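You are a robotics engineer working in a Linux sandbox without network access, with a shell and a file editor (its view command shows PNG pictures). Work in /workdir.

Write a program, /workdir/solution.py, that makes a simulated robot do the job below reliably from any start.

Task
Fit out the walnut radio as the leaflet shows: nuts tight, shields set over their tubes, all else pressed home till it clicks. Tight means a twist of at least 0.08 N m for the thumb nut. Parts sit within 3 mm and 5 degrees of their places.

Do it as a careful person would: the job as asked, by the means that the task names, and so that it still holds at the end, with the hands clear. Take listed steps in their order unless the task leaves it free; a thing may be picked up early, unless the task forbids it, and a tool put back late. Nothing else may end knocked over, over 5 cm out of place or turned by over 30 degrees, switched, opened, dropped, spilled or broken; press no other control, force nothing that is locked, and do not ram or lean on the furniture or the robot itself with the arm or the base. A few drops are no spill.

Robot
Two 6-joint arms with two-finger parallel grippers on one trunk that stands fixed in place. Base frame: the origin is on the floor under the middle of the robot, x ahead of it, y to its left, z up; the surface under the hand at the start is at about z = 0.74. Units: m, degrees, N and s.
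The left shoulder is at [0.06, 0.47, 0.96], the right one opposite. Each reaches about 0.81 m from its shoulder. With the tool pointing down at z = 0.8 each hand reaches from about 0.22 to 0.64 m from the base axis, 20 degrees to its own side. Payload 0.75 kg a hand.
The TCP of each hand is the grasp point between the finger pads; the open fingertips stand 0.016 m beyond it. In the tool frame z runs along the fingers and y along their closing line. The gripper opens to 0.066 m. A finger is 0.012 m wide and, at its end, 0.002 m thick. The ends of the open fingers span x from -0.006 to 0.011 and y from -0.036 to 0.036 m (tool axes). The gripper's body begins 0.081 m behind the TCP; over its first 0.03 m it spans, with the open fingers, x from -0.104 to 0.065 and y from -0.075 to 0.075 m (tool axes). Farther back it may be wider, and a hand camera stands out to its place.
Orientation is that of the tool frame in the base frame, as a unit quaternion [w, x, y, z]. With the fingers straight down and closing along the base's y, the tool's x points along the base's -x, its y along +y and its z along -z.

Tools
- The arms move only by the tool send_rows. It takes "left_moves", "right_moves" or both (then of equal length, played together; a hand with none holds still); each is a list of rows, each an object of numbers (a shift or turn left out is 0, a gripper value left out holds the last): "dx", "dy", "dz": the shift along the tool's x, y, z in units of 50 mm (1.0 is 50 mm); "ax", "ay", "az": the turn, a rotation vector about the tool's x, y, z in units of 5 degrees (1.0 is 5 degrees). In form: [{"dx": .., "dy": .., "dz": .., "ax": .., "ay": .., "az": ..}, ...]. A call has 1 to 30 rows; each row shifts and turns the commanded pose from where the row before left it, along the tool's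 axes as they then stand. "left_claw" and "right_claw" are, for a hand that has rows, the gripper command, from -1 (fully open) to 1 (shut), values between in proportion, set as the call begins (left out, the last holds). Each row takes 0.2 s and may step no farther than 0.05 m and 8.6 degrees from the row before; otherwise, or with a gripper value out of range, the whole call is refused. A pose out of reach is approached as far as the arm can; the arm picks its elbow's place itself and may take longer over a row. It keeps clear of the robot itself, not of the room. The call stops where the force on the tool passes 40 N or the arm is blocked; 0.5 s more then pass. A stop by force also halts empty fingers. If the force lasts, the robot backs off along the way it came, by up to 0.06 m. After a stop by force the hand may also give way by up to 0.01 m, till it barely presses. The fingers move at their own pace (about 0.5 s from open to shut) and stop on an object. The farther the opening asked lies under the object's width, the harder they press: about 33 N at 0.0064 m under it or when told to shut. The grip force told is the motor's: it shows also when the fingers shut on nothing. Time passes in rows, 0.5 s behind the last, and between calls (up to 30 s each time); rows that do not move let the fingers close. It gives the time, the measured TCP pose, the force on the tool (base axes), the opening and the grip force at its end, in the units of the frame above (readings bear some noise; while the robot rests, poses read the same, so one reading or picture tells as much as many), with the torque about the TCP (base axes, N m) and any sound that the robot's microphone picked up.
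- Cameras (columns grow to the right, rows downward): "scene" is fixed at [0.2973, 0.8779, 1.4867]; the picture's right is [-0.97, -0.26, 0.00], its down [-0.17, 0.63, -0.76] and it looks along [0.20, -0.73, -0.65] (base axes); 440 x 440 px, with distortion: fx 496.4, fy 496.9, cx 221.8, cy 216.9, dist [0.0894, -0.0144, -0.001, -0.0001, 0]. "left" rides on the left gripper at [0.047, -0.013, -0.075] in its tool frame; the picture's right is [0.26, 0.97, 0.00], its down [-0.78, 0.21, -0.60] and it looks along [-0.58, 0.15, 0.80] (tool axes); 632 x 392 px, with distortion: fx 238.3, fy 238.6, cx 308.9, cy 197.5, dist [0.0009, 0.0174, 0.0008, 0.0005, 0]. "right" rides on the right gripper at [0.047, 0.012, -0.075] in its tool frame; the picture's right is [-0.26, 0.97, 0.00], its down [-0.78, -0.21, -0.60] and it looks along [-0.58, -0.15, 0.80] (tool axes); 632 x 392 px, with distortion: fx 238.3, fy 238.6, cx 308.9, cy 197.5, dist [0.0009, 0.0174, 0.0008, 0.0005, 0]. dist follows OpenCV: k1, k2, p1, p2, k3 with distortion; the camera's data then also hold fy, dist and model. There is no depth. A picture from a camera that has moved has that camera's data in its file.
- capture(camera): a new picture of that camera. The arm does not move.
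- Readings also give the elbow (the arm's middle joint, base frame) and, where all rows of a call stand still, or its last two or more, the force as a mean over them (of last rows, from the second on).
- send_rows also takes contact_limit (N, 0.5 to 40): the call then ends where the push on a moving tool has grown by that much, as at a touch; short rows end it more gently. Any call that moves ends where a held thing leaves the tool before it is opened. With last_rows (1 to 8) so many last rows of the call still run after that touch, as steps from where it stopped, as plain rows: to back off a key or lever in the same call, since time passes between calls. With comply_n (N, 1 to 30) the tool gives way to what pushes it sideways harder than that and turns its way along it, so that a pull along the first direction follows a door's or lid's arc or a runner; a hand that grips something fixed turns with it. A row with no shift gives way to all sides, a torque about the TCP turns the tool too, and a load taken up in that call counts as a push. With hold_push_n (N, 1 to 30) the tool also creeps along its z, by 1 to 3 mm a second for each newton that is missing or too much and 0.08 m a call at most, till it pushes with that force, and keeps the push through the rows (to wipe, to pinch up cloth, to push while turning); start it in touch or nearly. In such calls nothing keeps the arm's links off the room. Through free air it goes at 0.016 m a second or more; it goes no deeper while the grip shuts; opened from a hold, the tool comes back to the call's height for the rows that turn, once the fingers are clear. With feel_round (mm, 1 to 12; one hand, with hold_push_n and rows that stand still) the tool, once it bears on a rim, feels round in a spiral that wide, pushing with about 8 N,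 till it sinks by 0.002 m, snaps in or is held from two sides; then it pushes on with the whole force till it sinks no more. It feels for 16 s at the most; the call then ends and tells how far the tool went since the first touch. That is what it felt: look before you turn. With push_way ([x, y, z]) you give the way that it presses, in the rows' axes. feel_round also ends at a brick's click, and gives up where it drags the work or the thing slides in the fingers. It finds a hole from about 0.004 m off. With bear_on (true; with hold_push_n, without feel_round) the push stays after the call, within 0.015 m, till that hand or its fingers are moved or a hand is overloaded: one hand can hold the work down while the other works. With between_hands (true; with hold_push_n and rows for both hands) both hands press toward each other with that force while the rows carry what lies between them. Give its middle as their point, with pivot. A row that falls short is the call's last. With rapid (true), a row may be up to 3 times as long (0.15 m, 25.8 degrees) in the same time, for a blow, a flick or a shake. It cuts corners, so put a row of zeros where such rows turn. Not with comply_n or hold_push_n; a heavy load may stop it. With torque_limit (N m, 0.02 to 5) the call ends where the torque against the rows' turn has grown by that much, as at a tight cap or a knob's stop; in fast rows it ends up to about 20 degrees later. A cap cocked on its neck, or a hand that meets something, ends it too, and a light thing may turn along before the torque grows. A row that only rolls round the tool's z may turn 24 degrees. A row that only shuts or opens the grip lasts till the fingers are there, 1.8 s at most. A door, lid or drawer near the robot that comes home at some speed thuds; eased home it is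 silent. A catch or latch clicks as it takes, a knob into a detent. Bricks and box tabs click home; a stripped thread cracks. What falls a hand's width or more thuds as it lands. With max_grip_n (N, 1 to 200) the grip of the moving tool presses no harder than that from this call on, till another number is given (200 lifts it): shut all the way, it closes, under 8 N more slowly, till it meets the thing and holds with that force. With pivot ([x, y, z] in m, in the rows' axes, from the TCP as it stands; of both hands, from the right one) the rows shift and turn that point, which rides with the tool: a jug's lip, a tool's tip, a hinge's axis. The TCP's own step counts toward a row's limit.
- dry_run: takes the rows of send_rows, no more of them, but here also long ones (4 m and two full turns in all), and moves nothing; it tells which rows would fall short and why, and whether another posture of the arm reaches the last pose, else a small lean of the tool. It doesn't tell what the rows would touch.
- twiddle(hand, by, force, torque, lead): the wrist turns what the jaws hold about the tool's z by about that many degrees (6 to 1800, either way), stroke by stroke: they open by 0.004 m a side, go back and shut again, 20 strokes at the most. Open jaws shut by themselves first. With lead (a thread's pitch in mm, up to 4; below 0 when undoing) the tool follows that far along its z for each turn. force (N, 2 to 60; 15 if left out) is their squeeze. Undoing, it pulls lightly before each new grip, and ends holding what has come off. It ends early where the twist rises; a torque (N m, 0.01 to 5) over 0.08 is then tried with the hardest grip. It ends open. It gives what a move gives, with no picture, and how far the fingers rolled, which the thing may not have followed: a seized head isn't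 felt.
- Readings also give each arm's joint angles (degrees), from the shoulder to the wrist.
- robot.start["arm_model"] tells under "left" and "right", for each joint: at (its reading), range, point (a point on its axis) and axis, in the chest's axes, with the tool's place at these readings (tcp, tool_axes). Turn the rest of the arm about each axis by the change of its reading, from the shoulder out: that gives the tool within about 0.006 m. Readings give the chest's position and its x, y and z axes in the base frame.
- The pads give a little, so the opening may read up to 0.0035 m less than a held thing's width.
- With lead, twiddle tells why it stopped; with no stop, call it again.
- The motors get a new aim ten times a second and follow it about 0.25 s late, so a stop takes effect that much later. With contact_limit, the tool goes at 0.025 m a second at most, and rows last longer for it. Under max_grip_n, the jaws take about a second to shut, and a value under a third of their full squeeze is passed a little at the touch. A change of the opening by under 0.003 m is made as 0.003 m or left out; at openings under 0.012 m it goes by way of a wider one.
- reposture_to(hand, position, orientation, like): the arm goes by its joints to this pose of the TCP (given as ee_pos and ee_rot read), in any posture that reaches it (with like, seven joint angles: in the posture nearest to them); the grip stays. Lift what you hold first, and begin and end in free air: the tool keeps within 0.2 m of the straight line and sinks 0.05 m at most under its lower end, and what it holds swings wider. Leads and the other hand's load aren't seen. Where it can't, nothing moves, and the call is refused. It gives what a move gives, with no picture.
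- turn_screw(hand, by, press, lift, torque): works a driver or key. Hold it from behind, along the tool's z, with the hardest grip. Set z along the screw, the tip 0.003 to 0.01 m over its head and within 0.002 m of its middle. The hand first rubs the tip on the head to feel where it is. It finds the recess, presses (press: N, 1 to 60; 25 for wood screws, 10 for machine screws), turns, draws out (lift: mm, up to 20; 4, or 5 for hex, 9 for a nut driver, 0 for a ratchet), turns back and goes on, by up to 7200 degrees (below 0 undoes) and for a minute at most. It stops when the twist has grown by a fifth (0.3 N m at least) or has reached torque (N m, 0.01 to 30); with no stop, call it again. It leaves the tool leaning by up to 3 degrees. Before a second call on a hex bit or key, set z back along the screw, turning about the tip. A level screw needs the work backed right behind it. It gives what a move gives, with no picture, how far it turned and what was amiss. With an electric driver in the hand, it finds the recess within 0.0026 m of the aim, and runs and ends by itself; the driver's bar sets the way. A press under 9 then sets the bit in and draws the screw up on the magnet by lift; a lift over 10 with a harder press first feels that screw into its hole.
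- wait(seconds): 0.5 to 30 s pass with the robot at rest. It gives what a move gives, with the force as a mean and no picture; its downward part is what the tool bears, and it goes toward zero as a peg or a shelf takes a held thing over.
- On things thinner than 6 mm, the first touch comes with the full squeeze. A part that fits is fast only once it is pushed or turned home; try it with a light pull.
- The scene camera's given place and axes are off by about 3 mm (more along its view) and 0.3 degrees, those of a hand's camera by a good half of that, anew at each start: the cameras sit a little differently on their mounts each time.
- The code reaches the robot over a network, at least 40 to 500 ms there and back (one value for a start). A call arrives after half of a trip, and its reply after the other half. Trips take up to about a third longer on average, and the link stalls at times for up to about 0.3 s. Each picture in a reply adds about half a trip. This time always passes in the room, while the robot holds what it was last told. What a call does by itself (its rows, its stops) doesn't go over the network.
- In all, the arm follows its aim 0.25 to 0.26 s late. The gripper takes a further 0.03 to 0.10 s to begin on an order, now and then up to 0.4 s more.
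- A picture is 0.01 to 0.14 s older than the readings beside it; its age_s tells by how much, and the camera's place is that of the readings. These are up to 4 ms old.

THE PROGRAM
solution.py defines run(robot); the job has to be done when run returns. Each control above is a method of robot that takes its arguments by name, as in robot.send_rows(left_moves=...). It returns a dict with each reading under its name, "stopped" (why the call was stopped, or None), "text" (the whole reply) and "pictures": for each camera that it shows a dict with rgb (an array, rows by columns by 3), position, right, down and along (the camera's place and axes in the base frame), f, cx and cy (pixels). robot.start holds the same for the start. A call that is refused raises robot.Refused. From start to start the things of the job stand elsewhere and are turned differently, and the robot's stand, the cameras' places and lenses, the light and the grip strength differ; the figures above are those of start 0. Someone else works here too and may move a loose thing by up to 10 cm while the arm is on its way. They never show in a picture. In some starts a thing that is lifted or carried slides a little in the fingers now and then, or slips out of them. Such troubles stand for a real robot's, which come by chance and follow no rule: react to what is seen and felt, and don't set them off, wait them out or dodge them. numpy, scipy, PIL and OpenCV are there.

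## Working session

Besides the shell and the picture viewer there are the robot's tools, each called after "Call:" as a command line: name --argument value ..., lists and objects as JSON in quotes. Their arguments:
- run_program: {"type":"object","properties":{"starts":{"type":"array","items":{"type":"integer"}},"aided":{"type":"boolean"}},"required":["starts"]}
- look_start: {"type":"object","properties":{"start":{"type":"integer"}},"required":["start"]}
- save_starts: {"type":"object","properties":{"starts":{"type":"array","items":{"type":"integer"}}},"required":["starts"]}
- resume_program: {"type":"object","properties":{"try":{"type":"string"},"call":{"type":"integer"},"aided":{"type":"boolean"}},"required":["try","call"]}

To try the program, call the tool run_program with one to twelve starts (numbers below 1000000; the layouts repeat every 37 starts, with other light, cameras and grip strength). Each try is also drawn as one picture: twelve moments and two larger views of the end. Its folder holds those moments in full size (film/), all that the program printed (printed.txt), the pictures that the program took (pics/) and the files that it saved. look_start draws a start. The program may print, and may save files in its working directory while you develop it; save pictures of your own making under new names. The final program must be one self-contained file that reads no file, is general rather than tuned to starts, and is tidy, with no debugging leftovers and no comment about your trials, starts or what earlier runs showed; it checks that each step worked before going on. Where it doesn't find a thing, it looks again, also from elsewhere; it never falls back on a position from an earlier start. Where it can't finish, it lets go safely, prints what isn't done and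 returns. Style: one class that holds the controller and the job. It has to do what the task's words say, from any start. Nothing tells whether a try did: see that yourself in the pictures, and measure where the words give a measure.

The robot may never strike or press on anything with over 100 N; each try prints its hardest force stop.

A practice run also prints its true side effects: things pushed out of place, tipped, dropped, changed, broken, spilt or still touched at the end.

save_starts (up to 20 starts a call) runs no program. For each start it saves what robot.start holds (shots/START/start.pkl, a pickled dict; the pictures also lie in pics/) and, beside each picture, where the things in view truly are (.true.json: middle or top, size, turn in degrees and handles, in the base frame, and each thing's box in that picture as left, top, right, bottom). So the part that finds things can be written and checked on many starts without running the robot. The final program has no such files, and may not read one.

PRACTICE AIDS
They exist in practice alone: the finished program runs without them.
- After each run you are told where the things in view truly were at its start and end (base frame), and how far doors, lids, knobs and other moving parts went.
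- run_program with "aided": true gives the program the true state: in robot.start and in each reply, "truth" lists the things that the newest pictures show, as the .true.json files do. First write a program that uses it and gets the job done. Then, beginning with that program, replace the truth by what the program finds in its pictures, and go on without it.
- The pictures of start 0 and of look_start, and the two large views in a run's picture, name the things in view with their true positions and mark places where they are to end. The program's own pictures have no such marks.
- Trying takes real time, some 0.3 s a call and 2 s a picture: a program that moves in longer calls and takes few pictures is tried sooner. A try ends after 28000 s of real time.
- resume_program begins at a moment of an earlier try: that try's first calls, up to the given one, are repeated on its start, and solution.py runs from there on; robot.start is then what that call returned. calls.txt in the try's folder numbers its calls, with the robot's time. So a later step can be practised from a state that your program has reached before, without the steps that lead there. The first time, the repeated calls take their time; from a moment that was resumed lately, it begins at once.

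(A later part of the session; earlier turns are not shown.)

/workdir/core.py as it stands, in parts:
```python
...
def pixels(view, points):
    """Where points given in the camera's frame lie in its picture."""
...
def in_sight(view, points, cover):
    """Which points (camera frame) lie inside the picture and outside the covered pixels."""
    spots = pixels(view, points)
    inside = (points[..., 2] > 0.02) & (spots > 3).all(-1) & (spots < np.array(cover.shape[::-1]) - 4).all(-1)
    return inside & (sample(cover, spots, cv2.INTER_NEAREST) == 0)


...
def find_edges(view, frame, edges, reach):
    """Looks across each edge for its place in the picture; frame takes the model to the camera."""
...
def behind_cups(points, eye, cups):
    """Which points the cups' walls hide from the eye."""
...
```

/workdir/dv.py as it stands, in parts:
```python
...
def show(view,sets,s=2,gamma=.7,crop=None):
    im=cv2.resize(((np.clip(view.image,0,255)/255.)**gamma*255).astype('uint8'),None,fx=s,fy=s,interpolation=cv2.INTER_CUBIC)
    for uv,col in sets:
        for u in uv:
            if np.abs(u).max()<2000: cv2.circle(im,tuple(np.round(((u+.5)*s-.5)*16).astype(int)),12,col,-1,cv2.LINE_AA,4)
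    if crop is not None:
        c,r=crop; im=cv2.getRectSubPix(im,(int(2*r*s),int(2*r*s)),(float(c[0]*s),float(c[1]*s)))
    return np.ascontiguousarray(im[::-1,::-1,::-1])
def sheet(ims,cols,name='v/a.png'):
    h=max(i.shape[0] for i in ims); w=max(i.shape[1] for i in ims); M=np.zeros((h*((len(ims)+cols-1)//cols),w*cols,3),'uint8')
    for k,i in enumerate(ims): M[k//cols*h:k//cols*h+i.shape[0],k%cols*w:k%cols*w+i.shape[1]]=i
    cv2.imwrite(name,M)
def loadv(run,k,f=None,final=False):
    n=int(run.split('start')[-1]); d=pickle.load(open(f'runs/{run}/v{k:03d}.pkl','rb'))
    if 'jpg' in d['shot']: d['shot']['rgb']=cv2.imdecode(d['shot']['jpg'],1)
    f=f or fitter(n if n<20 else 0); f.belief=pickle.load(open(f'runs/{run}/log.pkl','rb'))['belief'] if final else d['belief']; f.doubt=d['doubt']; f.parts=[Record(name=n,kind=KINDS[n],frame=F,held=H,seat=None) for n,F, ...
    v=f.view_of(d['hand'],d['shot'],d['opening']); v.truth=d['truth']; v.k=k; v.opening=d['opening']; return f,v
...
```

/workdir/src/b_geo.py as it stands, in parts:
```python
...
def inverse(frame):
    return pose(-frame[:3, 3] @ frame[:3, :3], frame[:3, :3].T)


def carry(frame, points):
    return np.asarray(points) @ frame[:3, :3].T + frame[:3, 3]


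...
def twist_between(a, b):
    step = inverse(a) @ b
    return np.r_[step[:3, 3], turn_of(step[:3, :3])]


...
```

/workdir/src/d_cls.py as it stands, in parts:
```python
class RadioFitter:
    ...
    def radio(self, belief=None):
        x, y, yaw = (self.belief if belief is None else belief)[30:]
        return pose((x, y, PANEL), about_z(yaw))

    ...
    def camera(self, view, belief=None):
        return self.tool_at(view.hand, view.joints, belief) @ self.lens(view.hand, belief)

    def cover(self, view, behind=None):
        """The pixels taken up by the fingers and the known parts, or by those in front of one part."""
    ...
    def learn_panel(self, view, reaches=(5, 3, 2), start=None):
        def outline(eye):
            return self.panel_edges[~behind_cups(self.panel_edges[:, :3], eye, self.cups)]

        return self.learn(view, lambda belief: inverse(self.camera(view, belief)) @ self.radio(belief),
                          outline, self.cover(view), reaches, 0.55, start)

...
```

```bash
cd /workdir; cat src/e_find.py src/f_plan.py; cat ed.py; cat src/c_wshape.py
```

```text
    # ------------------------------------------------------------ getting to know the bench

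    def find_radio(self, forget):
        for position in RADIO_SPOTS:
            self.travel(self.facing(position, 0, 25))
            if self.acquire(self.look(), forget).good:
                return
        raise RuntimeError("the radio isn't to be seen")

    def calibrate(self):
        """Learns the working arm's errors from several looks at the panel and one at the fingers."""
        self.find_radio(forget=self.hand == HANDS[0])
        middle = self.radio()[:3, 3] * (1, 1 if self.hand == "left" else -1, 1)
        for offset, *angles in PANEL_SPOTS:
            tool = self.facing(middle + offset, *angles)
            if self.reaches(self.hand, tool):
                self.travel(tool)
                self.learn_panel(self.look(), (10, 8, 5, 3, 2))
        self.travel(self.facing((0.40, 0.55, 0.97), 0))
        self.learn_fingers(self.look())

    def table_view(self, view):
        """Adds what a search needs to a view: its tints against the table's, and its edges beside the radio."""
        to_camera, cover = inverse(self.camera(view)), self.cover(view)
        corners = [(x * CABINET[0], y * CABINET[1], z) for x in (-1, 1) for y in (-1, 1) for z in (0, TABLE - PANEL)]
        paint_hull(view, cover, carry(to_camera @ self.radio(), corners), 2)
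        table = carry(to_camera, TABLE_TILES)
        table = table[in_sight(view, table, cover) & (np.linalg.norm(table, axis=1) < 0.55)]
        view.tints = tints_of(view.image, np.median(sample(view.image, pixels(view, table)), 0))
        view.beside, view.to_camera = masked_field(view, cover), to_camera
        return view

    def search(self, views, kind):
        """Where on the table a part of this kind may stand: a score and a frame for each likely tile."""
        spread = np.r_[0.45, 0.1 + 0.2 * np.abs(kind.tint[1:])]
        for view in views:
            likeness = np.exp(-0.5 * (((view.tints - kind.tint) / spread) ** 2).sum(2))
            view.likeness = np.dstack([likeness * view.beside[..., 2], view.beside[..., 2]]).astype(np.float32)
        shifts, found = TILE_SHIFTS, []
        for tile in TABLE_TILES:
            near = [view for view in views if np.linalg.norm(carry(view.to_camera, tile)) < 0.55]
            for yaw in np.arange(0, 360, 30 if kind.bent else 360) * DEG:
                frame = pose(tile + kind.stand * UP, about_z(yaw))
                if near and tint_scores(near, kind.shape, frame, shifts[::8]).max() > 0.2:
                    scores = np.sqrt(tint_scores(near, kind.shape, frame, shifts)) * edge_scores(near, kind.shape, frame, shifts)
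                    found.append((scores.max(), shifted(frame, shifts[scores.argmax()])))
        return found

    def survey(self):
        """Finds the parts that are still loose, looking from more places as long as some don't show."""
        fitted, views = [part for part in self.parts if part.seat is not None], []
        wanted = [name for name, _ in STEPS]
        for part in fitted:
            wanted.remove(part.name)
        for shift in ((0, 0, 0), (-0.04, -0.07, 0), (-0.09, 0.05, 0)):
            for hand in sorted(HANDS, key=lambda hand: hand != self.hand):
                self.use(hand)
                for position, *angles in TABLE_SPOTS:
                    tool = self.facing(np.add(position, shift), *angles)
                    if self.reaches(hand, tool):
                        self.travel(tool, **self.jaws(FULL_OPENING))
                        views.append(self.look())
            self.parts, missing = list(fitted), list(wanted)
            views = [self.table_view(view) for view in views]
            found = [(*match, name) for name in set(wanted) for match in self.search(views, KINDS[name])]
            for score, frame, name in sorted(found, key=lambda match: -match[0]):
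                if score > 0.19 and name in missing and self.room(carry(frame, KINDS[name].shape.inside)).min() > 0:
                    if KINDS[name].bent:
                        frames = [frame @ pose(rotation=about_z(yaw)) for yaw in grid((20 * DEG, 4 * DEG))[:, 0]]
                        frame = max(frames, key=lambda each: edge_scores(views, KINDS[name].shape, each, TILE_SHIFTS).max())
                    self.parts.append(Record(name=name, kind=KINDS[name], frame=frame, seat=None))
                    missing.remove(name)
            if not missing:
                break
        self.boards += [part.frame[:3, 3] for part in self.parts if part.kind.stand and part.seat is None]

    # ------------------------------------------------------------ planning

    def room(self, points, floor=True):
        """How far each point lies from the radio and the parts and, with floor, from the table."""
        local = carry(inverse(self.radio()), points)
        outside = np.c_[np.abs(local[:, :2]) - CABINET, local[:, 2]]
        gaps = np.linalg.norm(np.maximum(outside, 0), axis=1) + np.minimum(outside.max(1), 0)
        if floor:
            gaps = np.minimum(gaps, points[:, 2] - TABLE)
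        for part in self.parts:
            if part is not self.load:
                local, shape = carry(inverse(part.frame), points), part.kind.shape
                near = np.linalg.norm(local - shape.middle, axis=1) < shape.span + 0.05
                if near.any():
                    gaps[near] = np.minimum(gaps[near], gap_to(shape, local[near]))
        return gaps

    def strain(self, hand, tool, opening, shifts=()):
        """How awkward a pose is, with the ways along these shifts from it; infinite out of reach."""
        poses = [tool] + [shifted(tool, share * shift) for shift in shifts for share in (0.5, 1)]
        if not all(self.reaches(hand, each) for each in poses):
            return np.inf
        gaps = np.min([self.room(carry(each, hand_points(round(opening, 3)))) for each in poses], 0)
        gaps[:12] += 12 * MM
        joints = self.readings_for(hand, tool) / DEG
        return ((max(0, 14 - gaps.min() / MM) / 4) ** 2 + (max(0, 60 - joints[2]) / 14) ** 2
                + (max(0, 35 - joints[4]) / 14) ** 2 + (joints[3] / 70) ** 2)

    def holding(self, hand, point, tilt, swing):
        """The tool's pose with its pads at a point, leaning by tilt and swung off the arm's plane."""
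        axes = attitude(self.bearing(hand, point) + swing, tilt)
        return pose(point - axes @ PAD, axes)

    def best_hold(self, hand, kind, foot, tilt, rise=0.0):
        """The least awkward way to hold a part that stands on this point, this much above its usual grip."""
        holds = []
        for swing in np.arange(-90, 91, 15) * DEG:
            tool = self.holding(hand, foot + (kind.grip + rise) * UP, tilt, swing)
            strain = self.strain(hand, tool, kind.width + 0.014, (retreat(kind, tool), (kind.above - kind.home + 0.02) * UP))
            holds.append(Record(cost=strain + (swing / (50 * DEG)) ** 2 + (tilt / (35 * DEG)) ** 2 + rise / MM,
                                hand=hand, tilt=tilt, swing=swing, rise=rise, axes=tool[:3, :3]))
        return min(holds, key=lambda hold: hold.cost)

    def plan_carry(self, parts, goal, rises=(0.0,)):
        """Picks the part and the hold that bring one of these parts to a point best."""
        kind, plans = parts[0].kind, [Record(cost=np.inf)]
        for hand, tilt, rise in product(HANDS, np.arange(0, 61, 4) * DEG, rises):
            put = self.best_hold(hand, kind, goal, tilt, rise)
            for part in parts if put.cost < min(plan.cost for plan in plans) else ():
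                hold = self.best_hold(hand, kind, part.frame[:3, 3], tilt, rise)
                plans.append(Record(cost=put.cost + hold.cost, part=part, hold=hold, goal=goal))
        return min(plans, key=lambda plan: plan.cost)

    def free_spots(self, kind):
        """Points on the table where a part can be stood, those that both hands reach best first."""
        spots = grid((0.05, 0.025), (0.36, 0.04), 0) + (0.375, 0.01, TABLE)
        spots = spots[self.room(spots + 0.1 * UP, floor=False) > 0.03]
        spots = spots[self.room(spots + 0.01 * UP, floor=False) > kind.shape.radius + 0.012]
        spots = [spot for spot in spots if all(np.linalg.norm(spot - board) > 0.075 for board in self.boards)]
        return sorted(spots, key=lambda spot: max(np.linalg.norm(spot - shoulder) for shoulder in self.shoulder.values()))

    def plan_relay(self, parts, goal):
        """The best first leg of a way to a point by a stop on the table; its cost is that of both legs."""
        kind, plans = parts[0].kind, [Record(cost=np.inf)]
        for spot in self.free_spots(kind)[:4]:
            plan = self.plan_carry(parts, spot, (0.0, min(kind.shape.height - kind.grip - 4 * MM, 7 * MM)))
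            plan.cost += self.plan_carry([Record(kind=kind, frame=pose(spot))], goal).cost
            plans.append(plan)
        return min(plans, key=lambda plan: plan.cost)

    def plan_screwing(self, point):
        """The hand, the tilt and the swing to either side that turn a nut best."""
        plans = []
        for hand, tilt in product(HANDS, np.arange(10, 56, 5) * DEG):
            strain = 0
            for swing in np.arange(0, 71, 5) * DEG:
                strain = max(strain, *(self.strain(hand, self.holding(hand, point, tilt, side * swing), 0.03) for side in (1, -1)))
                plans.append((strain + (tilt / (25 * DEG)) ** 2 + 10 / (swing + 1e-3), hand, tilt, swing))
        return min(plans)[1:]

    def plan_stroke(self, horn, angle):
        """The tilt and the swings of the stroke that turns the horn farthest by this angle."""
        point, strokes = carry(horn.frame, horn.kind.grip * UP), [(0, 0, 0, 0)]
        swings = np.sign(angle) * np.arange(-85, 86, 5) * DEG
        for tilt in np.arange(30, 71, 5) * DEG:
            tools = [self.holding(self.hand, point, tilt, swing) for swing in swings]
            entering = [self.strain(self.hand, tool, horn.kind.width + 0.016, [retreat(horn.kind, tool)]) for tool in tools]
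            for first in np.flatnonzero(np.array(entering) < 9):
                steps = min(int(np.ceil(abs(angle) / (5 * DEG))), len(swings) - 1 - first)
                free = [self.reaches(self.hand, tool) for tool in tools[first + 1:first + 1 + steps]] + [False]
                turned = min(abs(angle), free.index(False) * 5 * DEG)
                worth = turned / DEG + 20 * (turned == abs(angle)) - 2 * entering[first]
                strokes.append((worth, tilt, swings[first], swings[first] + np.sign(angle) * turned))
        return max(strokes)[1:]

    def swept_points(self):
        """Points on the hand and on what it holds, in the tool frame."""
        points = hand_points(round(self.opening(), 3))[::3]
        return np.vstack([points, carry(self.load.held, self.load.kind.shape.rims[::5, :3])]) if self.load else points

    def raised(self, tool, floor):
        """The pose lifted till nothing hangs below floor, and drawn in as far as the arm needs for that."""
        lift = max(0, floor - carry(tool, self.swept_points())[:, 2].min()) * UP
        inward = -about_z(self.bearing(self.hand, tool[:3, 3]))[:, 0]
        options = [shifted(tool, lift + back * inward) for back in np.arange(0, 0.2, 0.005)]
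        return next((option for option in options if self.reaches(self.hand, option)
                     and self.readings_for(self.hand, option)[2] > 30 * DEG), tool)

    def travel(self, goal, **options):
        """Moves to a pose over whatever stands between, no higher than needed."""
        if not self.reaches(self.hand, goal):
            raise RuntimeError("it is out of reach")
        here, points, ways = self.tool(), self.swept_points(), []
        for floor in np.arange(0.86, 1.07, 0.025):
            up, over = self.raised(here, floor), self.raised(goal, floor)
            first, last = self.readings_for(self.hand, up), self.readings_for(self.hand, over)
            count = int(np.abs((last - first) / (np.array([3.5, 3.5, 4, 7, 7, 7]) * DEG)).max()) + 2
            across = list(np.linspace(first, last, count)[1:])
            gap = min(self.room(carry(self.tool_at(self.hand, joints), points)).min() for joints in [first] + across)
            ways.append((gap, self.line(here, up) + across + self.line(over, goal, 0.02)))
            if gap > 0.024:
                break
        self.drive(max(ways, key=lambda way: way[0])[1], **options)

    def facing(self, position, tilt, swing=0, roll=0):
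        """A pose of the working hand; angles in degrees, with y, swing and roll as for the left hand."""
        side = 1 if self.hand == "left" else -1
        position = np.multiply(position, (1, side, 1))
        axes = attitude(self.bearing(self.hand, position) + side * swing * DEG, tilt * DEG)
        return pose(position, axes @ about_z(side * roll * DEG))

    def park(self):
        self.travel(self.facing((0.33, 0.45, 1.05), 10))

    def use(self, hand):
        if hand != self.hand:
            self.park()
            self.hand = hand
def sub(p,*pairs):
    p='/workdir/'+p; t=open(p).read()
    for a,b in pairs:
        assert a in t,(p,a); t=t.replace(a,b)
    open(p,'w').write(t)
def cut(p,a,b,new):
    p='/workdir/'+p; t=open(p).read(); i=t.index(a); j=t.index(b,i) if b else len(t); open(p,'w').write(t[:i]+new+t[j:])

# ---------------------------------------------------------------- the parts' shapes

def make_shape(stations):
    """A body swept by circles. Each station (mm) is radius, height, 1 if its rim shows as an
    edge and, for a bent body, its offset along x and its axis's lean toward x in degrees."""
    table = np.array([tuple(station) + (0,) * (5 - len(station)) for station in stations], float)
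    radius, lean = table[:, 0] * MM, table[:, 4] * DEG
    centre = np.c_[table[:, 3], np.zeros(len(table)), table[:, 1]] * MM
    axis = np.c_[np.sin(lean), np.zeros(len(table)), np.cos(lean)]
    run, flare = np.linalg.norm(np.diff(centre, axis=0), axis=1), np.diff(radius)
    normal = unit(np.c_[run, -flare])
    walls, rims = [], []
    for k in np.flatnonzero(run > 0):
        count = int(np.hypot(run[k], flare[k]) / (2 * MM)) + 1
        for t in (np.arange(count) + 0.5) / count:
            walls.append(np.r_[centre[k] + t * (centre[k + 1] - centre[k]), unit(centre[k + 1] - centre[k]),
                               radius[k] + t * flare[k], normal[k]])
    for k, faces in enumerate(zip(np.r_[[(0, -1)], normal], np.r_[normal, [(0, 1)]])):
        circle = ring((0, 0, 0), table[k, 0], int(2.5 * table[k, 0]) + 14)
        points, tangent, outward = (circle[:, c:c + 3] @ about_y(lean[k]).T for c in (0, 3, 6))
        sides = [radial * outward + axial * axis[k] for radial, axial in faces]
        rims.append(np.c_[edge_set(centre[k] + points, tangent, outward), sides[0], sides[1],
                          np.full(len(points), table[k, 2])])
    solid = run > 0
    cones = Record(start=centre[:-1][solid], axis=unit(np.diff(centre, axis=0))[solid], length=run[solid],
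                   radius=radius[:-1][solid], flare=(flare / np.maximum(run, 1e-9))[solid])
    rims = np.vstack(rims)
    middle = (rims[:, :3].min(0) + rims[:, :3].max(0)) / 2
    walls = np.array(walls)
    inside = np.vstack([walls[:, :3] + 0.55 * walls[:, 6:7] * about_z(angle)[0] for angle in np.arange(4) * np.pi / 2])
    return Record(walls=walls, inside=inside[::len(inside) // 17], rims=rims, cones=cones, height=rims[:, 2].max(), radius=radius.max(),
                  middle=middle, span=np.linalg.norm(rims[:, :3] - middle, axis=1).max())


def gap_to(shape, points):
    """About how far points lie outside a body; below zero inside it."""
    cones = shape.cones
    height = points @ cones.axis.T - (cones.start * cones.axis).sum(1)
    squared = (points ** 2).sum(-1, keepdims=True) - 2 * points @ cones.start.T + (cones.start ** 2).sum(1)
    within = np.clip(height, 0, cones.length)
    beside = np.sqrt(np.maximum(squared - height ** 2, 0)) - cones.radius - cones.flare * within
    beside = np.where(within == height, beside / np.hypot(1, cones.flare), beside)
    return np.where((within == height), beside, np.hypot(np.maximum(beside, 0), height - within)).min(-1)


def outline_of(shape, eye):
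    """The edges of a body that an eye sees: its contour and its marked rims."""
    centre, axis, (radius, radial, axial) = shape.walls[:, :3], shape.walls[:, 3:6], shape.walls[:, 6:].T
    height = ((eye - centre) * axis).sum(1)
    toward = eye - centre - height[:, None] * axis
    cosine = (radius - axial / radial * height) / np.linalg.norm(toward, axis=1)
    edges = []
    for side in (1, -1):
        sine = side * np.sqrt(np.maximum(1 - cosine ** 2, 0))
        out = cosine[:, None] * unit(toward) + sine[:, None] * np.cross(axis, unit(toward))
        edges.append(edge_set(centre + radius[:, None] * out, radial[:, None] * axis - axial[:, None] * out,
                              radial[:, None] * out + axial[:, None] * axis)[np.abs(cosine) < 1])
    rims = shape.rims
    below, above = (((eye - rims[:, :3]) * rims[:, c:c + 3]).sum(1) > 0 for c in (13, 16))
    edges = np.vstack(edges + [rims[(below != above) | (below & (rims[:, 19] > 0)), :13]])
    steps = np.geomspace(1.5 * MM, 2.5 * shape.radius, 10)[:, None]
    rays = edges[:, None, :3] + steps * unit(eye - edges[:, :3])[:, None]
    return edges[gap_to(shape, rays).min(1) > -0.3 * MM]


def tint_scores(views, shape, frame, shifts):
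    """For each shift of a body: how much of it has the colour that is looked for, in all these views."""
    points = (carry(frame, shape.inside) + shifts[:, None]).astype(np.float32)
    like, seen = sum(sample(view.likeness, pixels(view, carry(view.to_camera, points)), cv2.INTER_LINEAR)
                     for view in views).mean(1).T
    return like / (seen + 0.3)


def edge_scores(views, shape, frame, shifts):
    """For a square of shifts of a body: how well its edges show in all these views, each one step off at most."""
    total, weight, side = 0, 0.5, round(len(shifts) ** 0.5)
    for view in views:
        edges = outline_of(shape, inverse(view.to_camera @ frame)[:3, 3])
        edges = edges[::max(1, len(edges) // 60)]
        fitting, seen = match_edges(view, view.beside, view.to_camera @ frame, edges, shifts @ view.to_camera[:3, :3].T)
        total += cv2.dilate(fitting.reshape(side, side), np.ones((3, 3))).ravel() / len(edges)
        weight += seen / len(edges)
    return total / weight
```

Call:
resume_program --try "027_start12" --call 52 --aided true

```text
start 12: the program ran to its end; ended at 415 s after 115 calls; force stops 0; side effects: wireless nut0 is still touched; picture: runs/028_start12/film.png
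truly, at the start (base frame, m): walnut radio middle [0.551, 0.052, 0.78], turned -84.0 degrees; tube shield middle [0.661, 0.273, 0.79], turned -92.0 degrees; tube shield middle [0.532, 0.344, 0.79], turned -81.0 degrees; thumb nut middle [0.613, -0.279, 0.747], turned -74.0 degrees; thumb nut middle [0.577, -0.377, 0.747], turned -105.0 degrees; radio tube middle [0.38, 0.351, 0.791], turned -82.0 degrees; radio tube middle [0.45, 0.361, 0.791], turned -82.0 degrees; radio tube middle [0.39, 0.282, 0.791], turned -82.0 degrees; radio tube middle [0.459, 0.291, 0.791], turned -82.0 degrees; red coil middle [0.629, 0.44, 0.771], turned -109.0 degrees; green coil middle [0.415, 0.459, 0.771], turned -62.0 degrees; yellow coil middle [0.507, 0.461, 0.771], turned -124.0 degrees; tuning dial middle [0.462, -0.191, 0.752], turned -102.0 degrees; tuning dial middle [0.486, -0.285, 0.752], turned -93.0 degrees; small knob middle [0.541, -0.167, 0.752], turned -60.0 degrees; small knob middle [0.546, -0.258, 0.752], turned -118.0 degrees
truly, at the end (base frame, m): walnut radio middle [0.532, 0.045, 0.78], turned -90.0 degrees; tube shield middle [0.661, 0.273, 0.79], turned -92.0 degrees; tube shield middle [0.532, 0.344, 0.79], turned -81.0 degrees; thumb nut middle [0.529, -0.043, 0.82], turned -61.0 degrees; thumb nut middle [0.533, -0.039, 0.834], turned -25.0 degrees; radio tube middle [0.38, 0.351, 0.791], turned -82.0 degrees; radio tube middle [0.45, 0.361, 0.791], turned -82.0 degrees; radio tube middle [0.39, 0.282, 0.791], turned -82.0 degrees; radio tube middle [0.459, 0.291, 0.791], turned -82.0 degrees; red coil middle [0.629, 0.44, 0.771], turned -109.0 degrees; green coil middle [0.415, 0.459, 0.771], turned -62.0 degrees; yellow coil middle [0.507,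 0.461, 0.771], turned -124.0 degrees; tuning dial middle [0.462, -0.191, 0.752], turned -102.0 degrees; tuning dial middle [0.486, -0.285, 0.752], turned -93.0 degrees; small knob middle [0.541, -0.167, 0.752], turned -60.0 degrees; horn driver middle [0.615, -0.17, 0.763], turned -95.0 degrees
done 0 survey v12-23 17 38s;TROUBLE 82 nut the radio isn't where it was;survey v33-44 17 34s;miss nut;miss nut;miss nut;miss nut;TROUBLE 165 nut it won't go into its place;set down nut;>> 166 stopped in row 7 (right hand): the arm was blocked; the comm;GAVE UP stopped in row 7 (right hand): the arm was blocked
```

```bash
cd /workdir; cat runs/028_start12/log.txt | cut -c1-200 | head -90; cat runs/028_start12/calls.txt | sed -n 50,90p | cut -c1-220
```

```text
  52 STEP 0 nut (-2, -88) t=122
  52 TAKE nut right [ 612. -278.  740.] cost 0.7 tilt 24 swing 0 rise 0
  55  v24 nut  sc0.69 sh0.96 n86 d[-0.1  0.  -0. ] lean[0. 0.]
  57  v25 nut  sc0.65 sh0.98 n88 d[-0.   0.2 -0.2] lean[0.1 0. ]
  59  settled in 1 [0.3 0.3 0.7]
  62  v26 nut HELD sc0.18 sh0.24 n12 d[ 0.3 -0.4 -0.1] lean[2.9 0.5] | sc0.63 sh1.00 n54 d[-0.4 -0.4 -4.1] lean[1.  0.9]
  64  v27 nut HELD sc0.59 sh0.94 n51 d[-0. -0.  0.] lean[ 0.2 -0.1] | sc0.59 sh0.96 n52 d[-0.1  0.   0.1] lean[ 0.  -0.5]
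  64  panel v27 True 0.80 n477 tool shift [-0.2  0.1 -0.2]
  66  v28 nut HELD sc0.61 sh0.94 n51 d[0. 0. 0.] lean[-0.3 -0.1] | sc0.61 sh1.00 n55 d[ 0.1  0.2 -0. ] lean[-0.2 -0.9]
  66  panel v28 True 0.80 n416 tool shift [-0.1 -0.  -0. ]
  68  v29 nut HELD sc0.58 sh0.93 n50 d[0. 0. 0.] lean[0.1 0. ] | sc0.58 sh0.98 n54 d[ 0.1  0.2 -0.1] lean[ 0.2 -0.6]
  68  panel v29 True 0.79 n348 tool shift [-0.  -0.  -0.1]
  71  settled in 3 [-0.2  0.6  0.4]
  72  pushed 0.1 [ 0.8 -0.7 18.5 -0.1 -0.3] F[6 6 1] T-0.03 w17.6 g33
  73  pushed 0.1 [-0.3 -0.9 13.4 -0.2  0.1] F[-2 -2  3] T-0.01 w17.6 g33
  73 LOWER nut [0. 0.] True
  74  pushed 0.3 [-0.2 -0.9 13.3 -0.2  0.2] F[-10  -8   3] T0.03 w17.6 g32
  75  pushed 2 [-0.3 -0.8 13.3  0.1  0.3] F[-8 -7  4] T0.01 w17.6 g33
  77 SCREW right 40.0 50.0
  79  panel v30 True 0.70 n431 tool shift [-0.2 -0.1 -0.1]
  82  panel v31 False 0.53 n140 tool shift [0. 0. 0.]
  82  panel v31 False 0.18 n45 tool shift [0. 0. 0.]
  82 ## TROUBLE 82 nut the radio isn't where it was
  84  panel v32 True 0.92 n252 tool shift [ 3.  -1.1 -0.1]
 109  search green coil 0.40(0.408,0.463)
 109  search nut 0.49(0.579,-0.377)
 109  search horn 0.33(0.741,-0.227) 0.13(0.543,-0.116) 0.13(0.570,0.031) 0.13(0.378,0.346)
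 109  search tube 0.36(0.459,0.289) 0.35(0.390,0.280) 0.34(0.381,0.349) 0.31(0.450,0.361) 0.18(0.489,-0.128) 0.17(0.615,-0.119)
 109  search knob 0.51(0.549,-0.260) 0.43(0.543,-0.167)
 109  search shield 0.39(0.657,0.274) 0.33(0.528,0.340) 0.16(0.384,0.274) 0.13(0.459,0.283) 0.13(0.372,0.358) 0.13(0.639,0.226)
 109  search dial 0.43(0.486,-0.281) 0.41(0.462,-0.188) 0.16(0.387,0.277) 0.14(0.471,0.292) 0.13(0.795,0.121) 0.13(0.762,-0.032)
 109  search yellow coil 0.47(0.501,0.466)
 109  search red coil 0.54(0.630,0.442)
 109  search driver 0.34(0.618,-0.170) 0.17(0.444,0.232) 0.17(0.420,0.463) 0.16(0.792,0.217) 0.16(0.534,-0.260) 0.16(0.474,-0.281)
 109 ## survey v33-44 17 34s
 109 TAKE nut right [ 579. -377.  740.] cost 1.7 tilt 28 swing -30 rise 0
 112  v45 nut  sc0.66 sh0.98 n88 d[-1.8  1.  -0.8] lean[ 0. -0.]
 114  v46 nut  sc0.63 sh0.97 n87 d[0.1 0.1 0.4] lean[ 0. -0.]
 116  settled in 1 [ 0.  -0.8  0.4]
 119  v47 nut HELD sc0.01 sh1.00 n49 d[ 0.8 -0.3  1. ] lean[0.5 0.2] | sc0.59 sh1.00 n49 d[ 0.8 -0.3  1. ] lean[0.5 0.2]
 121  v48 nut HELD sc0.58 sh0.98 n48 d[-0. -0. -0.] lean[0.2 0.2] | sc0.58 sh0.98 n48 d[-0.  -0.1  0. ] lean[0.  0.3]
 121  panel v48 True 0.78 n435 tool shift [-0.5  0.4  0. ]
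 123  v49 nut HELD sc0.49 sh0.94 n46 d[-0.  0.  0.] lean[0.1 0.3] | sc0.49 sh0.94 n46 d[-0.   0.   0.1] lean[-0.   0.2]
 123  panel v49 True 0.79 n371 tool shift [-0.1 -0.   0. ]
 125  v50 nut HELD sc0.52 sh0.96 n47 d[ 0. -0.  0.] lean[-0.2 -0. ] | sc0.52 sh0.98 n48 d[ 0.1 -0.   0. ] lean[-0.4  0.1]
 125  panel v50 True 0.78 n327 tool shift [ 0.   0.1 -0. ]
 131  settled in 6 [1.9 0.6 4.6]
 132  pushed 0.1 [ 4.5  2.  26.4 -1.1 -0.8] F[-1 -1 18] T0.03 w17.6 g33
 133  pushed 0.1 [ 4.5  2.1 26.4 -1.3 -0.9] F[-7 -7 14] T-0.05 w17.6 g33
 133 LOWER nut [1.2 0. ] False
 133 ## miss nut
 135  v51 nut HELD sc0.43 sh0.84 n41 d[0.1 0.1 0.2] lean[-0.3 -0.1] | sc0.48 sh0.71 n35 d[-4.7 -3.1  3. ] lean[2.8 2.4]
 135  panel v51 True 0.79 n333 tool shift [-0.1  0.  -0. ]
 141  settled in 6 [2.5 0.4 4.3]
 142  pushed 0.1 [ 3.   1.8 24.6 -1.1 -0.7] F[ 1  0 20] T0.01 w17.6 g33
 143  pushed 0.1 [ 2.9  2.1 23.9 -1.1 -0.8] F[-5 -5 17] T0.04 w17.6 g33
 143 LOWER nut [0. 1.] False
 143 ## miss nut
 145  v52 nut HELD sc0.03 sh0.27 n13 d[ 0.1 -0.2 -0.1] lean[-0.4 -0.3] | sc0.47 sh0.87 n40 d[-5.5 -4.1  5.7] lean[1.4 2.2]
 145  panel v52 True 0.78 n307 tool shift [ 0.1  0.  -0. ]
 151  settled in 6 [-0.2  2.3  2.4]
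 152  pushed 0.1 [ 1.6  1.6 21.3 -0.7 -0.3] F[ 1  2 20] T0.00 w16.8 g33
 153  pushed 0.1 [ 2.2  2.5 19.7 -1.1 -0.9] F[ 1  1 18] T0.00 w15.6 g32
 153 LOWER nut [ 0. -1.] False
 153 ## miss nut
 155  v53 nut HELD sc-0.08 sh0.21 n9 d[-0.2  0.1 -0.2] lean[-0.3 -0.4] | sc0.41 sh0.89 n34 d[ 0.9 -0.1  7.3] lean[-0.  -0.1]
 155  panel v53 True 0.74 n243 tool shift [0.1 0.1 0. ]
 161  settled in 6 [3.4 2.2 4.7]
 162  pushed 0.1 [ 1.7  0.9 24.9 -1.2 -0.9] F[17 15 20] T-0.02 w15.6 g33
 163  pushed 0.1 [ 0.1  0.1 24.1 -1.4 -1. ] F[ 7  6 16] T0.00 w15.6 g33
 163 LOWER nut [-2.2  0.5] False
 163 ## miss nut
 165 ## TROUBLE 165 nut it won't go into its place
 165 ## set down nut
 166 >> stopped in row 7 (right hand): the arm was blocked; the commanded pose is now the measured one
 166 ## >> 166 stopped in row 7 (right hand): the arm was blocked; the comm
 167 ## GAVE UP stopped in row 7 (right hand): the arm was blocked
50 117.4 s capture
51 121.5 s send_rows
52 121.9 s capture
53 128.3 s send_rows
54 134.6 s send_rows
55 135.0 s capture
56 137.3 s send_rows
57 137.7 s capture
58 140.2 s send_rows
59 142.1 s send_rows
60 143.8 s send_rows
61 146.6 s send_rows
62 147.1 s capture
63 151.9 s send_rows
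64 152.3 s capture
65 154.9 s send_rows
66 155.3 s capture
67 157.7 s send_rows
68 158.1 s capture
69 160.3 s send_rows
70 162.2 s send_rows
71 164.1 s send_rows
72 166.4 s send_rows
73 170.6 s send_rows
74 172.2 s send_rows
75 173.6 s send_rows
76 176.1 s send_rows
77 178.7 s send_rows
78 182.7 s send_rows
79 183.1 s capture
80 186.3 s send_rows
81 190.2 s send_rows
82 190.6 s capture
83 196.9 s send_rows
84 197.3 s capture
85 203.9 s send_rows
86 204.3 s capture
87 207.9 s send_rows
88 208.2 s capture
89 212.0 s send_rows
90 212.5 s capture
```

View /workdir/runs/028_start12/film.png

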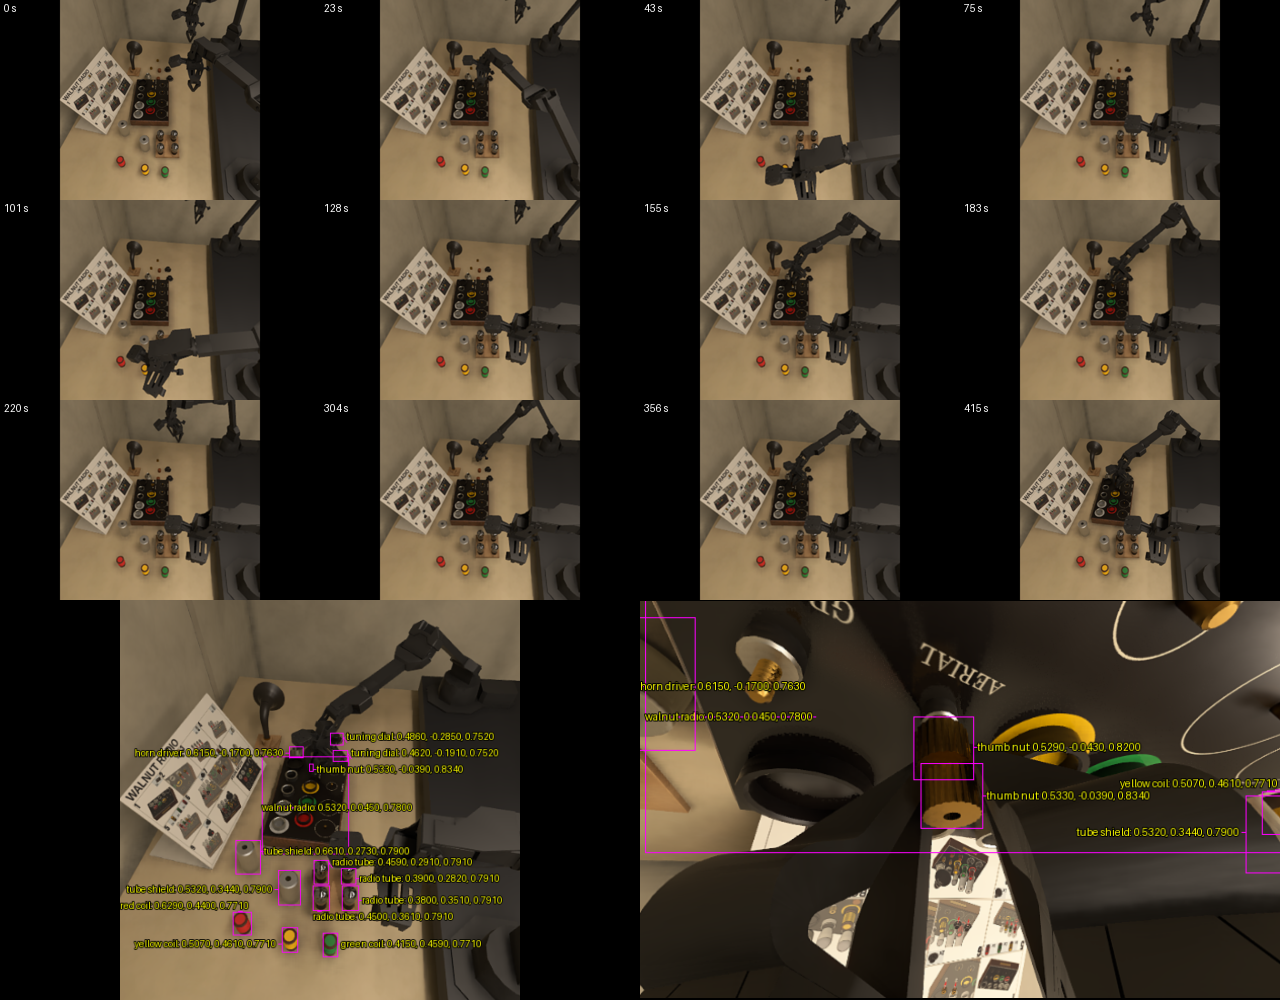

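```bash
cd /workdir; cat dv.py; cat src/c_vis.py
```

```text
from core import *
import pickle,glob,json,time
np.set_printoptions(precision=4,suppress=True,linewidth=200)
def fitter(n):
    return RadioFitter(Record(start=pickle.load(open(f'shots/{n}/start.pkl','rb'))))
def show(view,sets,s=2,gamma=.7,crop=None):
    im=cv2.resize(((np.clip(view.image,0,255)/255.)**gamma*255).astype('uint8'),None,fx=s,fy=s,interpolation=cv2.INTER_CUBIC)
    for uv,col in sets:
        for u in uv:
            if np.abs(u).max()<2000: cv2.circle(im,tuple(np.round(((u+.5)*s-.5)*16).astype(int)),12,col,-1,cv2.LINE_AA,4)
    if crop is not None:
        c,r=crop; im=cv2.getRectSubPix(im,(int(2*r*s),int(2*r*s)),(float(c[0]*s),float(c[1]*s)))
    return np.ascontiguousarray(im[::-1,::-1,::-1])
def sheet(ims,cols,name='v/a.png'):
    h=max(i.shape[0] for i in ims); w=max(i.shape[1] for i in ims); M=np.zeros((h*((len(ims)+cols-1)//cols),w*cols,3),'uint8')
    for k,i in enumerate(ims): M[k//cols*h:k//cols*h+i.shape[0],k%cols*w:k%cols*w+i.shape[1]]=i
    cv2.imwrite(name,M)
def loadv(run,k,f=None,final=False):
    n=int(run.split('start')[-1]); d=pickle.load(open(f'runs/{run}/v{k:03d}.pkl','rb'))
    if 'jpg' in d['shot']: d['shot']['rgb']=cv2.imdecode(d['shot']['jpg'],1)
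    f=f or fitter(n if n<20 else 0); f.belief=pickle.load(open(f'runs/{run}/log.pkl','rb'))['belief'] if final else d['belief']; f.doubt=d['doubt']; f.parts=[Record(name=n,kind=KINDS[n],frame=F,held=H,seat=None) for n,F,H in d.get('ps',[])]; f.load=next((p for p in f.parts if p.held is not None),None); f.hand=d['hand']
    v=f.view_of(d['hand'],d['shot'],d['opening']); v.truth=d['truth']; v.k=k; v.opening=d['opening']; return f,v
def ortho(f,v,z,x=(.25,.85),y=(-.55,.65),res=.001):
    X,Y=np.meshgrid(np.arange(x[1],x[0],-res),np.arange(y[1],y[0],-res),indexing='ij')
    P=carry(inverse(f.camera(v)),np.stack([X,Y,0*X+z],-1)); im=sample(v.image,pixels(v,P)); im[~in_sight(v,P,v.fingers)]*=.3
    im=np.ascontiguousarray(np.clip(im,0,255).astype('uint8')[...,::-1])
    for a in np.arange(np.ceil(x[0]*10)/10,x[1],.1): r=int((x[1]-a)/res); cv2.line(im,(0,r),(9999,r),(255,200,0),1); cv2.putText(im,'%.1f'%a,(2,r-2),0,.4,(255,255,0))
    for a in np.arange(np.ceil(y[0]*10)/10,y[1],.1): r=int((y[1]-a)/res); cv2.line(im,(r,0),(r,9999),(255,200,0),1); cv2.putText(im,'%.1f'%a,(r+2,12),0,.4,(255,255,0))
    return im
def plot(series,name='v/a.png',W=640,H=400,cols=3):
    ims=[]
    for title,sets in series:
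        im=np.full((H,W,3),255,'uint8'); A=np.vstack([np.c_[s[0],s[1]] for s in sets]); lo,hi=A.min(0),A.max(0)+1e-9
        tr=lambda P:np.round(np.c_[45+(P[:,0]-lo[0])/(hi[0]-lo[0])*(W-55),H-25-(P[:,1]-lo[1])/(hi[1]-lo[1])*(H-45)]).astype(int)
        for k in range(6):
            v=lo+(hi-lo)*k/5; p=tr(v[None])[0]; cv2.line(im,(p[0],20),(p[0],H-25),(220,)*3); cv2.line(im,(45,p[1]),(W-10,p[1]),(220,)*3)
            cv2.putText(im,'%.3g'%v[0],(p[0]-15,H-8),0,.4,(0,0,0)); cv2.putText(im,'%.3g'%v[1],(2,p[1]+4),0,.4,(0,0,0))
        for s,c in zip(sets,[(200,0,0),(0,0,200),(0,150,0),(0,150,200),(150,0,150),(0,0,0)]*3):
            P=tr(np.c_[s[0],s[1]])
            if len(s)>2: cv2.polylines(im,[P.astype('int32')],False,c,1,cv2.LINE_AA)
            for p in P: cv2.circle(im,tuple(map(int,p)),2,c,-1)
        cv2.putText(im,title,(50,14),0,.5,(0,0,0)); ims.append(im)
    sheet(ims,cols,name)

# ---------------------------------------------------------------- pictures and edges

def pixels(view, points):
    """Where points given in the camera's frame lie in its picture."""
    depth = np.maximum(points[..., 2], 4 * MM)
    x, y = np.clip(points[..., 0] / depth, -9, 9), np.clip(points[..., 1] / depth, -9, 9)
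    k1, k2, p1, p2 = view.dist[:4]
    r2 = np.minimum(x * x + y * y, 2.6)
    gain = 1 + k1 * r2 + k2 * r2 * r2 + 2 * p1 * y + 2 * p2 * x
    return np.stack([x * gain + p2 * r2, y * gain + p1 * r2], -1) * view.focal + view.centre


def sample(image, spots, how=cv2.INTER_CUBIC):
    flat = spots.reshape(-1, 2).astype(np.float32)
    grid = np.resize(flat, (len(flat) // 1000 + 1, 1000, 2))
    values = cv2.remap(image, grid, None, how, borderMode=cv2.BORDER_REPLICATE)
    return values.reshape(-1, *image.shape[2:])[:len(flat)].reshape(spots.shape[:-1] + image.shape[2:])


def in_sight(view, points, cover):
    """Which points (camera frame) lie inside the picture and outside the covered pixels."""
    spots = pixels(view, points)
    inside = (points[..., 2] > 0.02) & (spots > 3).all(-1) & (spots < np.array(cover.shape[::-1]) - 4).all(-1)
    return inside & (sample(cover, spots, cv2.INTER_NEAREST) == 0)


def paint_hull(view, cover, points, margin):
    """Covers the outline of a convex body given in the camera's frame."""
    if points[:, 2].max() > 0.01:
        hull = cv2.convexHull(np.round(pixels(view, points)).astype(np.int32))
        cv2.fillConvexPoly(cover, hull, 1)
        cv2.polylines(cover, [hull], True, 1, 2 * margin)


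def edge_set(points, tangents, outward, weights=GREY, mode=CONTRAST):
    """One row for each edge point: place, direction, outward side, colour weights, mode."""
    count = len(points)
    return np.hstack([np.broadcast_to(column, (count, 3)) for column in (points, tangents, outward, weights)]
                     + [np.full((count, 1), mode)])


def ring(centre, radius, count, weights=GREY, mode=CONTRAST):
    """The edge points of a level circle given in mm."""
    angles = np.arange(count) * 2 * np.pi / count
    outward = np.c_[np.cos(angles), np.sin(angles), np.zeros(count)]
    return edge_set((np.array(centre) + radius * outward) * MM, np.cross(UP, outward), outward, weights, mode)


def find_edges(view, frame, edges, reach):
    """Looks across each edge for its place in the picture; frame takes the model to the camera."""
    here = carry(frame, edges[:, :3])
    spots = pixels(view, here)
    along = unit(pixels(view, here + 1e-4 * edges[:, 3:6] @ frame[:3, :3].T) - spots)
    across = along[:, ::-1] * [-1, 1]
    side = ((pixels(view, here + 1e-4 * edges[:, 6:9] @ frame[:3, :3].T) - spots) * across).sum(1)
    across *= np.where(side < 0, -1, 1)[:, None]
    offsets = np.arange(-reach - 2.5, reach + 2.6, 0.5)
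    line = spots[:, None] + offsets[:, None] * across[:, None]
    colour = sum(sample(view.image, line + k * along[:, None]) for k in (-1, 0, 1)) / 3
    level = (colour * edges[:, None, 9:12]).sum(2)
    strength = np.choose(edges[:, 12:].astype(int), [
        level[:, 3:-5] - level[:, 5:-3],
        level[:, 4:-4] - (level[:, :-8] + level[:, 8:]) / 2,
        np.sqrt(((colour[:, 3:-5] - colour[:, 5:-3]) ** 2).mean(2))])
    offsets = offsets[5:-5]
    before, middle, after = strength[:, :-2], strength[:, 1:-1], strength[:, 2:]
    peaks = np.where((middle >= before) & (middle > after) & (middle > 3), middle, 0)
    best = np.arange(len(edges)), (np.sqrt(peaks) * np.exp(-0.5 * (offsets / reach) ** 2)).argmax(1)
    bend = np.minimum(before[best] - 2 * middle[best] + after[best], -1e-6)
    offset = offsets[best[1]] + 0.25 * np.clip((before[best] - after[best]) / bend, -2, 2)
    return spots + offset[:, None] * across, across, np.minimum(peaks[best] / 15, 1)


def fit_edges(view, prior, spread, outline, cover, reaches, start=None):
    """Fits a model's pose in the camera's frame to the picture's edges, under a Gaussian prior.

    outline gives the edges that can be seen from an eye in the model's frame. The result's
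    share is the part of those edges that was found where the fitted pose puts them.
    """
    frame = prior if start is None else start
    stiffness = np.linalg.inv(spread)
    for reach in reaches:
        edges = outline(inverse(frame)[:3, 3])
        edges = edges[in_sight(view, carry(frame, edges[:, :3]), cover)]
        if len(edges) < 15:
            return Record(frame=prior, spread=spread, share=0.0, count=0)
        found, across, trust = find_edges(view, frame, edges, reach)
        for _ in range(3):
            here = carry(frame, edges[:, :3])
            miss = ((pixels(view, here) - found) * across).sum(1)
            slope = across * view.focal / here[:, 2:]
            slope = np.c_[slope, -(slope * here[:, :2]).sum(1) / here[:, 2]] @ frame[:3, :3]
            jacobian = np.c_[slope, np.cross(edges[:, :3], slope)]
            weight = trust / (1 + (4 * miss / reach) ** 2) / max(0.7, reach / 4) ** 2
            information = jacobian.T @ (jacobian * weight[:, None]) + stiffness
            pull = jacobian.T @ (weight * miss) + stiffness @ twist_between(prior, frame)
            frame = nudged(frame, -np.linalg.solve(information, pull))
    hits = (np.abs(miss) < 0.8) & (trust > 0)
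    return Record(frame=frame, spread=np.linalg.inv(information), share=hits.mean(), count=hits.sum())


def edge_field(image):
    """For each pixel, the direction of the edge there as a vector of twice its angle, 0 to 1 long."""
    level = np.log(image + 15)
    gx, gy = (cv2.Sobel(level, cv2.CV_32F, dx, 1 - dx, scale=1 / 8) for dx in (1, 0))
    xx, xy, yy = ((a * b).sum(2) for a, b in ((gx, gx), (gx, gy), (gy, gy)))
    return cv2.GaussianBlur(np.dstack([xx - yy, 2 * xy]) / (xx + yy + 0.04 ** 2)[..., None], (0, 0), 0.8)


def masked_field(view, cover):
    """A picture's edge field and, third, whether a pixel is in sight."""
    seen = np.pad(1 - cover[2:-2, 2:-2], 2).astype(np.float32)[..., None]
    return np.dstack([view.field * seen, seen])


def match_edges(view, field, frame, edges, shifts):
    """For each shift (camera axes) of a model: how well its edges lie along the picture's, summed,
    and how many of them are in sight."""
    here = carry(frame, edges[:, :3])
    x, y = unit(pixels(view, here + 1e-4 * edges[:, 3:6] @ frame[:3, :3].T) - pixels(view, here)).T
    found = sample(field, pixels(view, (here + shifts[:, None]).astype(np.float32)), cv2.INTER_LINEAR)
    return found[..., 0] @ (y * y - x * x) - found[..., 1] @ (2 * x * y), found[..., 2].sum(1)


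def tints_of(image, reference):
    """Each pixel's brightness, redness and blueness against a reference colour, as logarithms."""
    red, green, blue = np.moveaxis(np.log((image + 5) / (reference + 5)), 2, 0)
    return np.dstack([(red + green + blue) / 3, red - green, blue - green])


def finger_model(opening):
    edges = []
    for side in ((1, 1, 1), (1, -1, 1)):
        for start, end, outward, count in FINGER_EDGES:
            points = np.linspace(start, end, count) * MM + (0, opening / 2, 0)
            edges.append(edge_set(points * side, unit(points[-1] - points[0]) * side, np.multiply(outward, side), -GREY, STEP))
    return np.vstack(edges)


def panel_model():
    """The edges on the radio's panel, and its cups as (x, y, inner radius, outer radius, height)."""
    edges = [ring((*at, 0), 29.7, 60, GREY, RIDGE) for at in DIAL_SHAFTS]
    edges += [ring((*at, 0), 16.66, 40, GREY, RIDGE) for at in KNOB_SHAFTS]
    edges += [ring((*at, 7.1), 7.05, 24, GREY, STEP) for at in STUDS]
    edges += [ring((*at, 0), 28.25, 60, GREY, STEP) for at in TUBE_SOCKETS[:2]]
    for at in TUBE_SOCKETS[2:]:
        edges += [ring((*at, 15.3), 19.3, 40, GREY, STEP), ring((*at, 15.3), 14.7, 40, -GREY, STEP)]
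    for name, at in COIL_CUPS.items():
        edges += [ring((*at, 0), 27.3, 60, TINTS[name], STEP), ring((*at, 0), 20.6, 40, -TINTS[name], STEP),
                  ring((*at, 0), 16.8, 40, TINTS[name], STEP), ring((*at, 10.8), 16.7, 40, TINTS[name], STEP)]
    edges += [ring((*DRIVER_CUP, 9.1), 27.9, 60, 2 * GREY, STEP), ring((*DRIVER_CUP, 9.1), 24.4, 60, -2 * GREY, STEP)]
    for x, weights in ((PANEL_FRONT, WOOD), (PANEL_BACK, -GREY)):
        edges.append(edge_set(np.linspace((x, -150, 0), (x, 150, 0), 50) * MM, (0, 1, 0), (x, 0, 0), weights, STEP))
    for y in (-PANEL_SIDE, PANEL_SIDE):
        edges.append(edge_set(np.linspace((-100, y, 0), (100, y, 0), 40) * MM, (1, 0, 0), (0, y, 0), WOOD, STEP))
    edges = np.vstack(edges)
    edges[:, 6:9] = unit(edges[:, 6:9])
    cups = [(*at, 15.4, 20.3, 15.1) for at in TUBE_SOCKETS] + [(*at, 17.1, 20.3, 10.6) for at in COIL_CUPS.values()]
    return edges, np.array(cups + [(*DRIVER_CUP, 24.4, 27.9, 8.8)]) * MM


def behind_cups(points, eye, cups):
    """Which points the cups' walls hide from the eye."""
    way = (eye - points)[:, None]
    start = points[:, None, :2] - cups[:, :2]
    first = np.clip((MM - points[:, None, 2]) / way[..., 2], 0, 1)
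    last = np.clip((cups[:, 4] - points[:, None, 2]) / way[..., 2], 0, 1)
    nearest = np.clip(-(start * way[..., :2]).sum(2) / (way[..., :2] ** 2).sum(2), first, last)
    radii = [np.linalg.norm(start + t[..., None] * way[..., :2], axis=2) for t in (nearest, first, last)]
    return ((last > first + 1e-6) & (radii[0] < cups[:, 3]) & (np.maximum(radii[1], radii[2]) > cups[:, 2])).any(1)


def panel_pattern(yaw, pitch):
    """The panel's colours as seen from straight above, one pixel to each pitch (mm); rows run along x."""
    x, y = np.mgrid[-150:151:pitch, -200:201:pitch]
    x, y = x * np.cos(yaw) + y * np.sin(yaw), y * np.cos(yaw) - x * np.sin(yaw)
    pattern = np.full(x.shape + (3,), 25, np.float32)
    pattern[(np.abs(x) > PANEL_BACK) | (np.abs(y) > PANEL_SIDE)] = 80, 60, 45
    marks = [(at, 28.7, 30.7, 110) for at in DIAL_SHAFTS] + [(at, 15.7, 17.7, 110) for at in KNOB_SHAFTS]
    marks += [(at, 0, 28, 130) for at in TUBE_SOCKETS[:2]] + [(at, 0, 7, 130) for at in STUDS]
    for name, colour in (("red", (150, 20, 20)), ("green", (25, 90, 35)), ("yellow", (170, 120, 15))):
        marks += [(COIL_CUPS[name], 0, 16, colour), (COIL_CUPS[name], 21, 27, colour)]
    for (cx, cy), inner, outer, colour in marks:
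        radius = np.hypot(x - cx, y - cy)
        pattern[(radius >= inner) & (radius < outer)] = colour
    return pattern


def blotches(image, seen):
    """The colours of a top view less their surroundings', with tint counting more than brightness."""
    level = np.log(np.maximum(image, 0) + 20)
    level = (level - 0.75 * level.mean(2, keepdims=True)) * seen[..., None]
    near, far = (cv2.GaussianBlur(level, (0, 0), size) / (cv2.GaussianBlur(seen, (0, 0), size)[..., None] + 1e-3)
                 for size in (1.5, 8))
    return ((near - far) * seen[..., None]).astype(np.float32)
```

```bash
cd /workdir; cat > pv.py <<'E'
import sys
from dv import *
run=sys.argv[1]; ims=[]
for k in eval(sys.argv[2]):
    f,v=loadv(run,k); cam=f.camera(v); F=inverse(cam)@f.radio(); cover=f.cover(v)
    def pts(F):
        e=f.panel_edges[~behind_cups(f.panel_edges[:,:3],inverse(F)[:3,3],f.cups)]; e=e[in_sight(v,carry(F,e[:,:3]),cover)]; return e
    fit=f.learn_panel(v,(8,5,3,2)); e=pts(fit.frame); found,across,trust=find_edges(v,fit.frame,e,2); uv=pixels(v,carry(fit.frame,e[:,:3])); hit=(np.abs(((uv-found)*across).sum(1))<.8)&(trust>0)
    print(k,fit.share,fit.count,twist_between(F,fit.frame)*1e3)
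    ims.append(show(v,[(uv[hit],(0,255,0)),(uv[~hit],(255,0,0))],s=1.5))
sheet(ims,1)
E
python3 pv.py 028_start12 "[30,31]"
```

```text
30 0.6998368678629691 429 [ 0.244   0.0811  0.1484 -0.4458  1.6602 -0.3983]
31 0.5413533834586466 144 [-0.2278 -0.2073 -0.1572 -1.051   0.6255 -0.9762]
```

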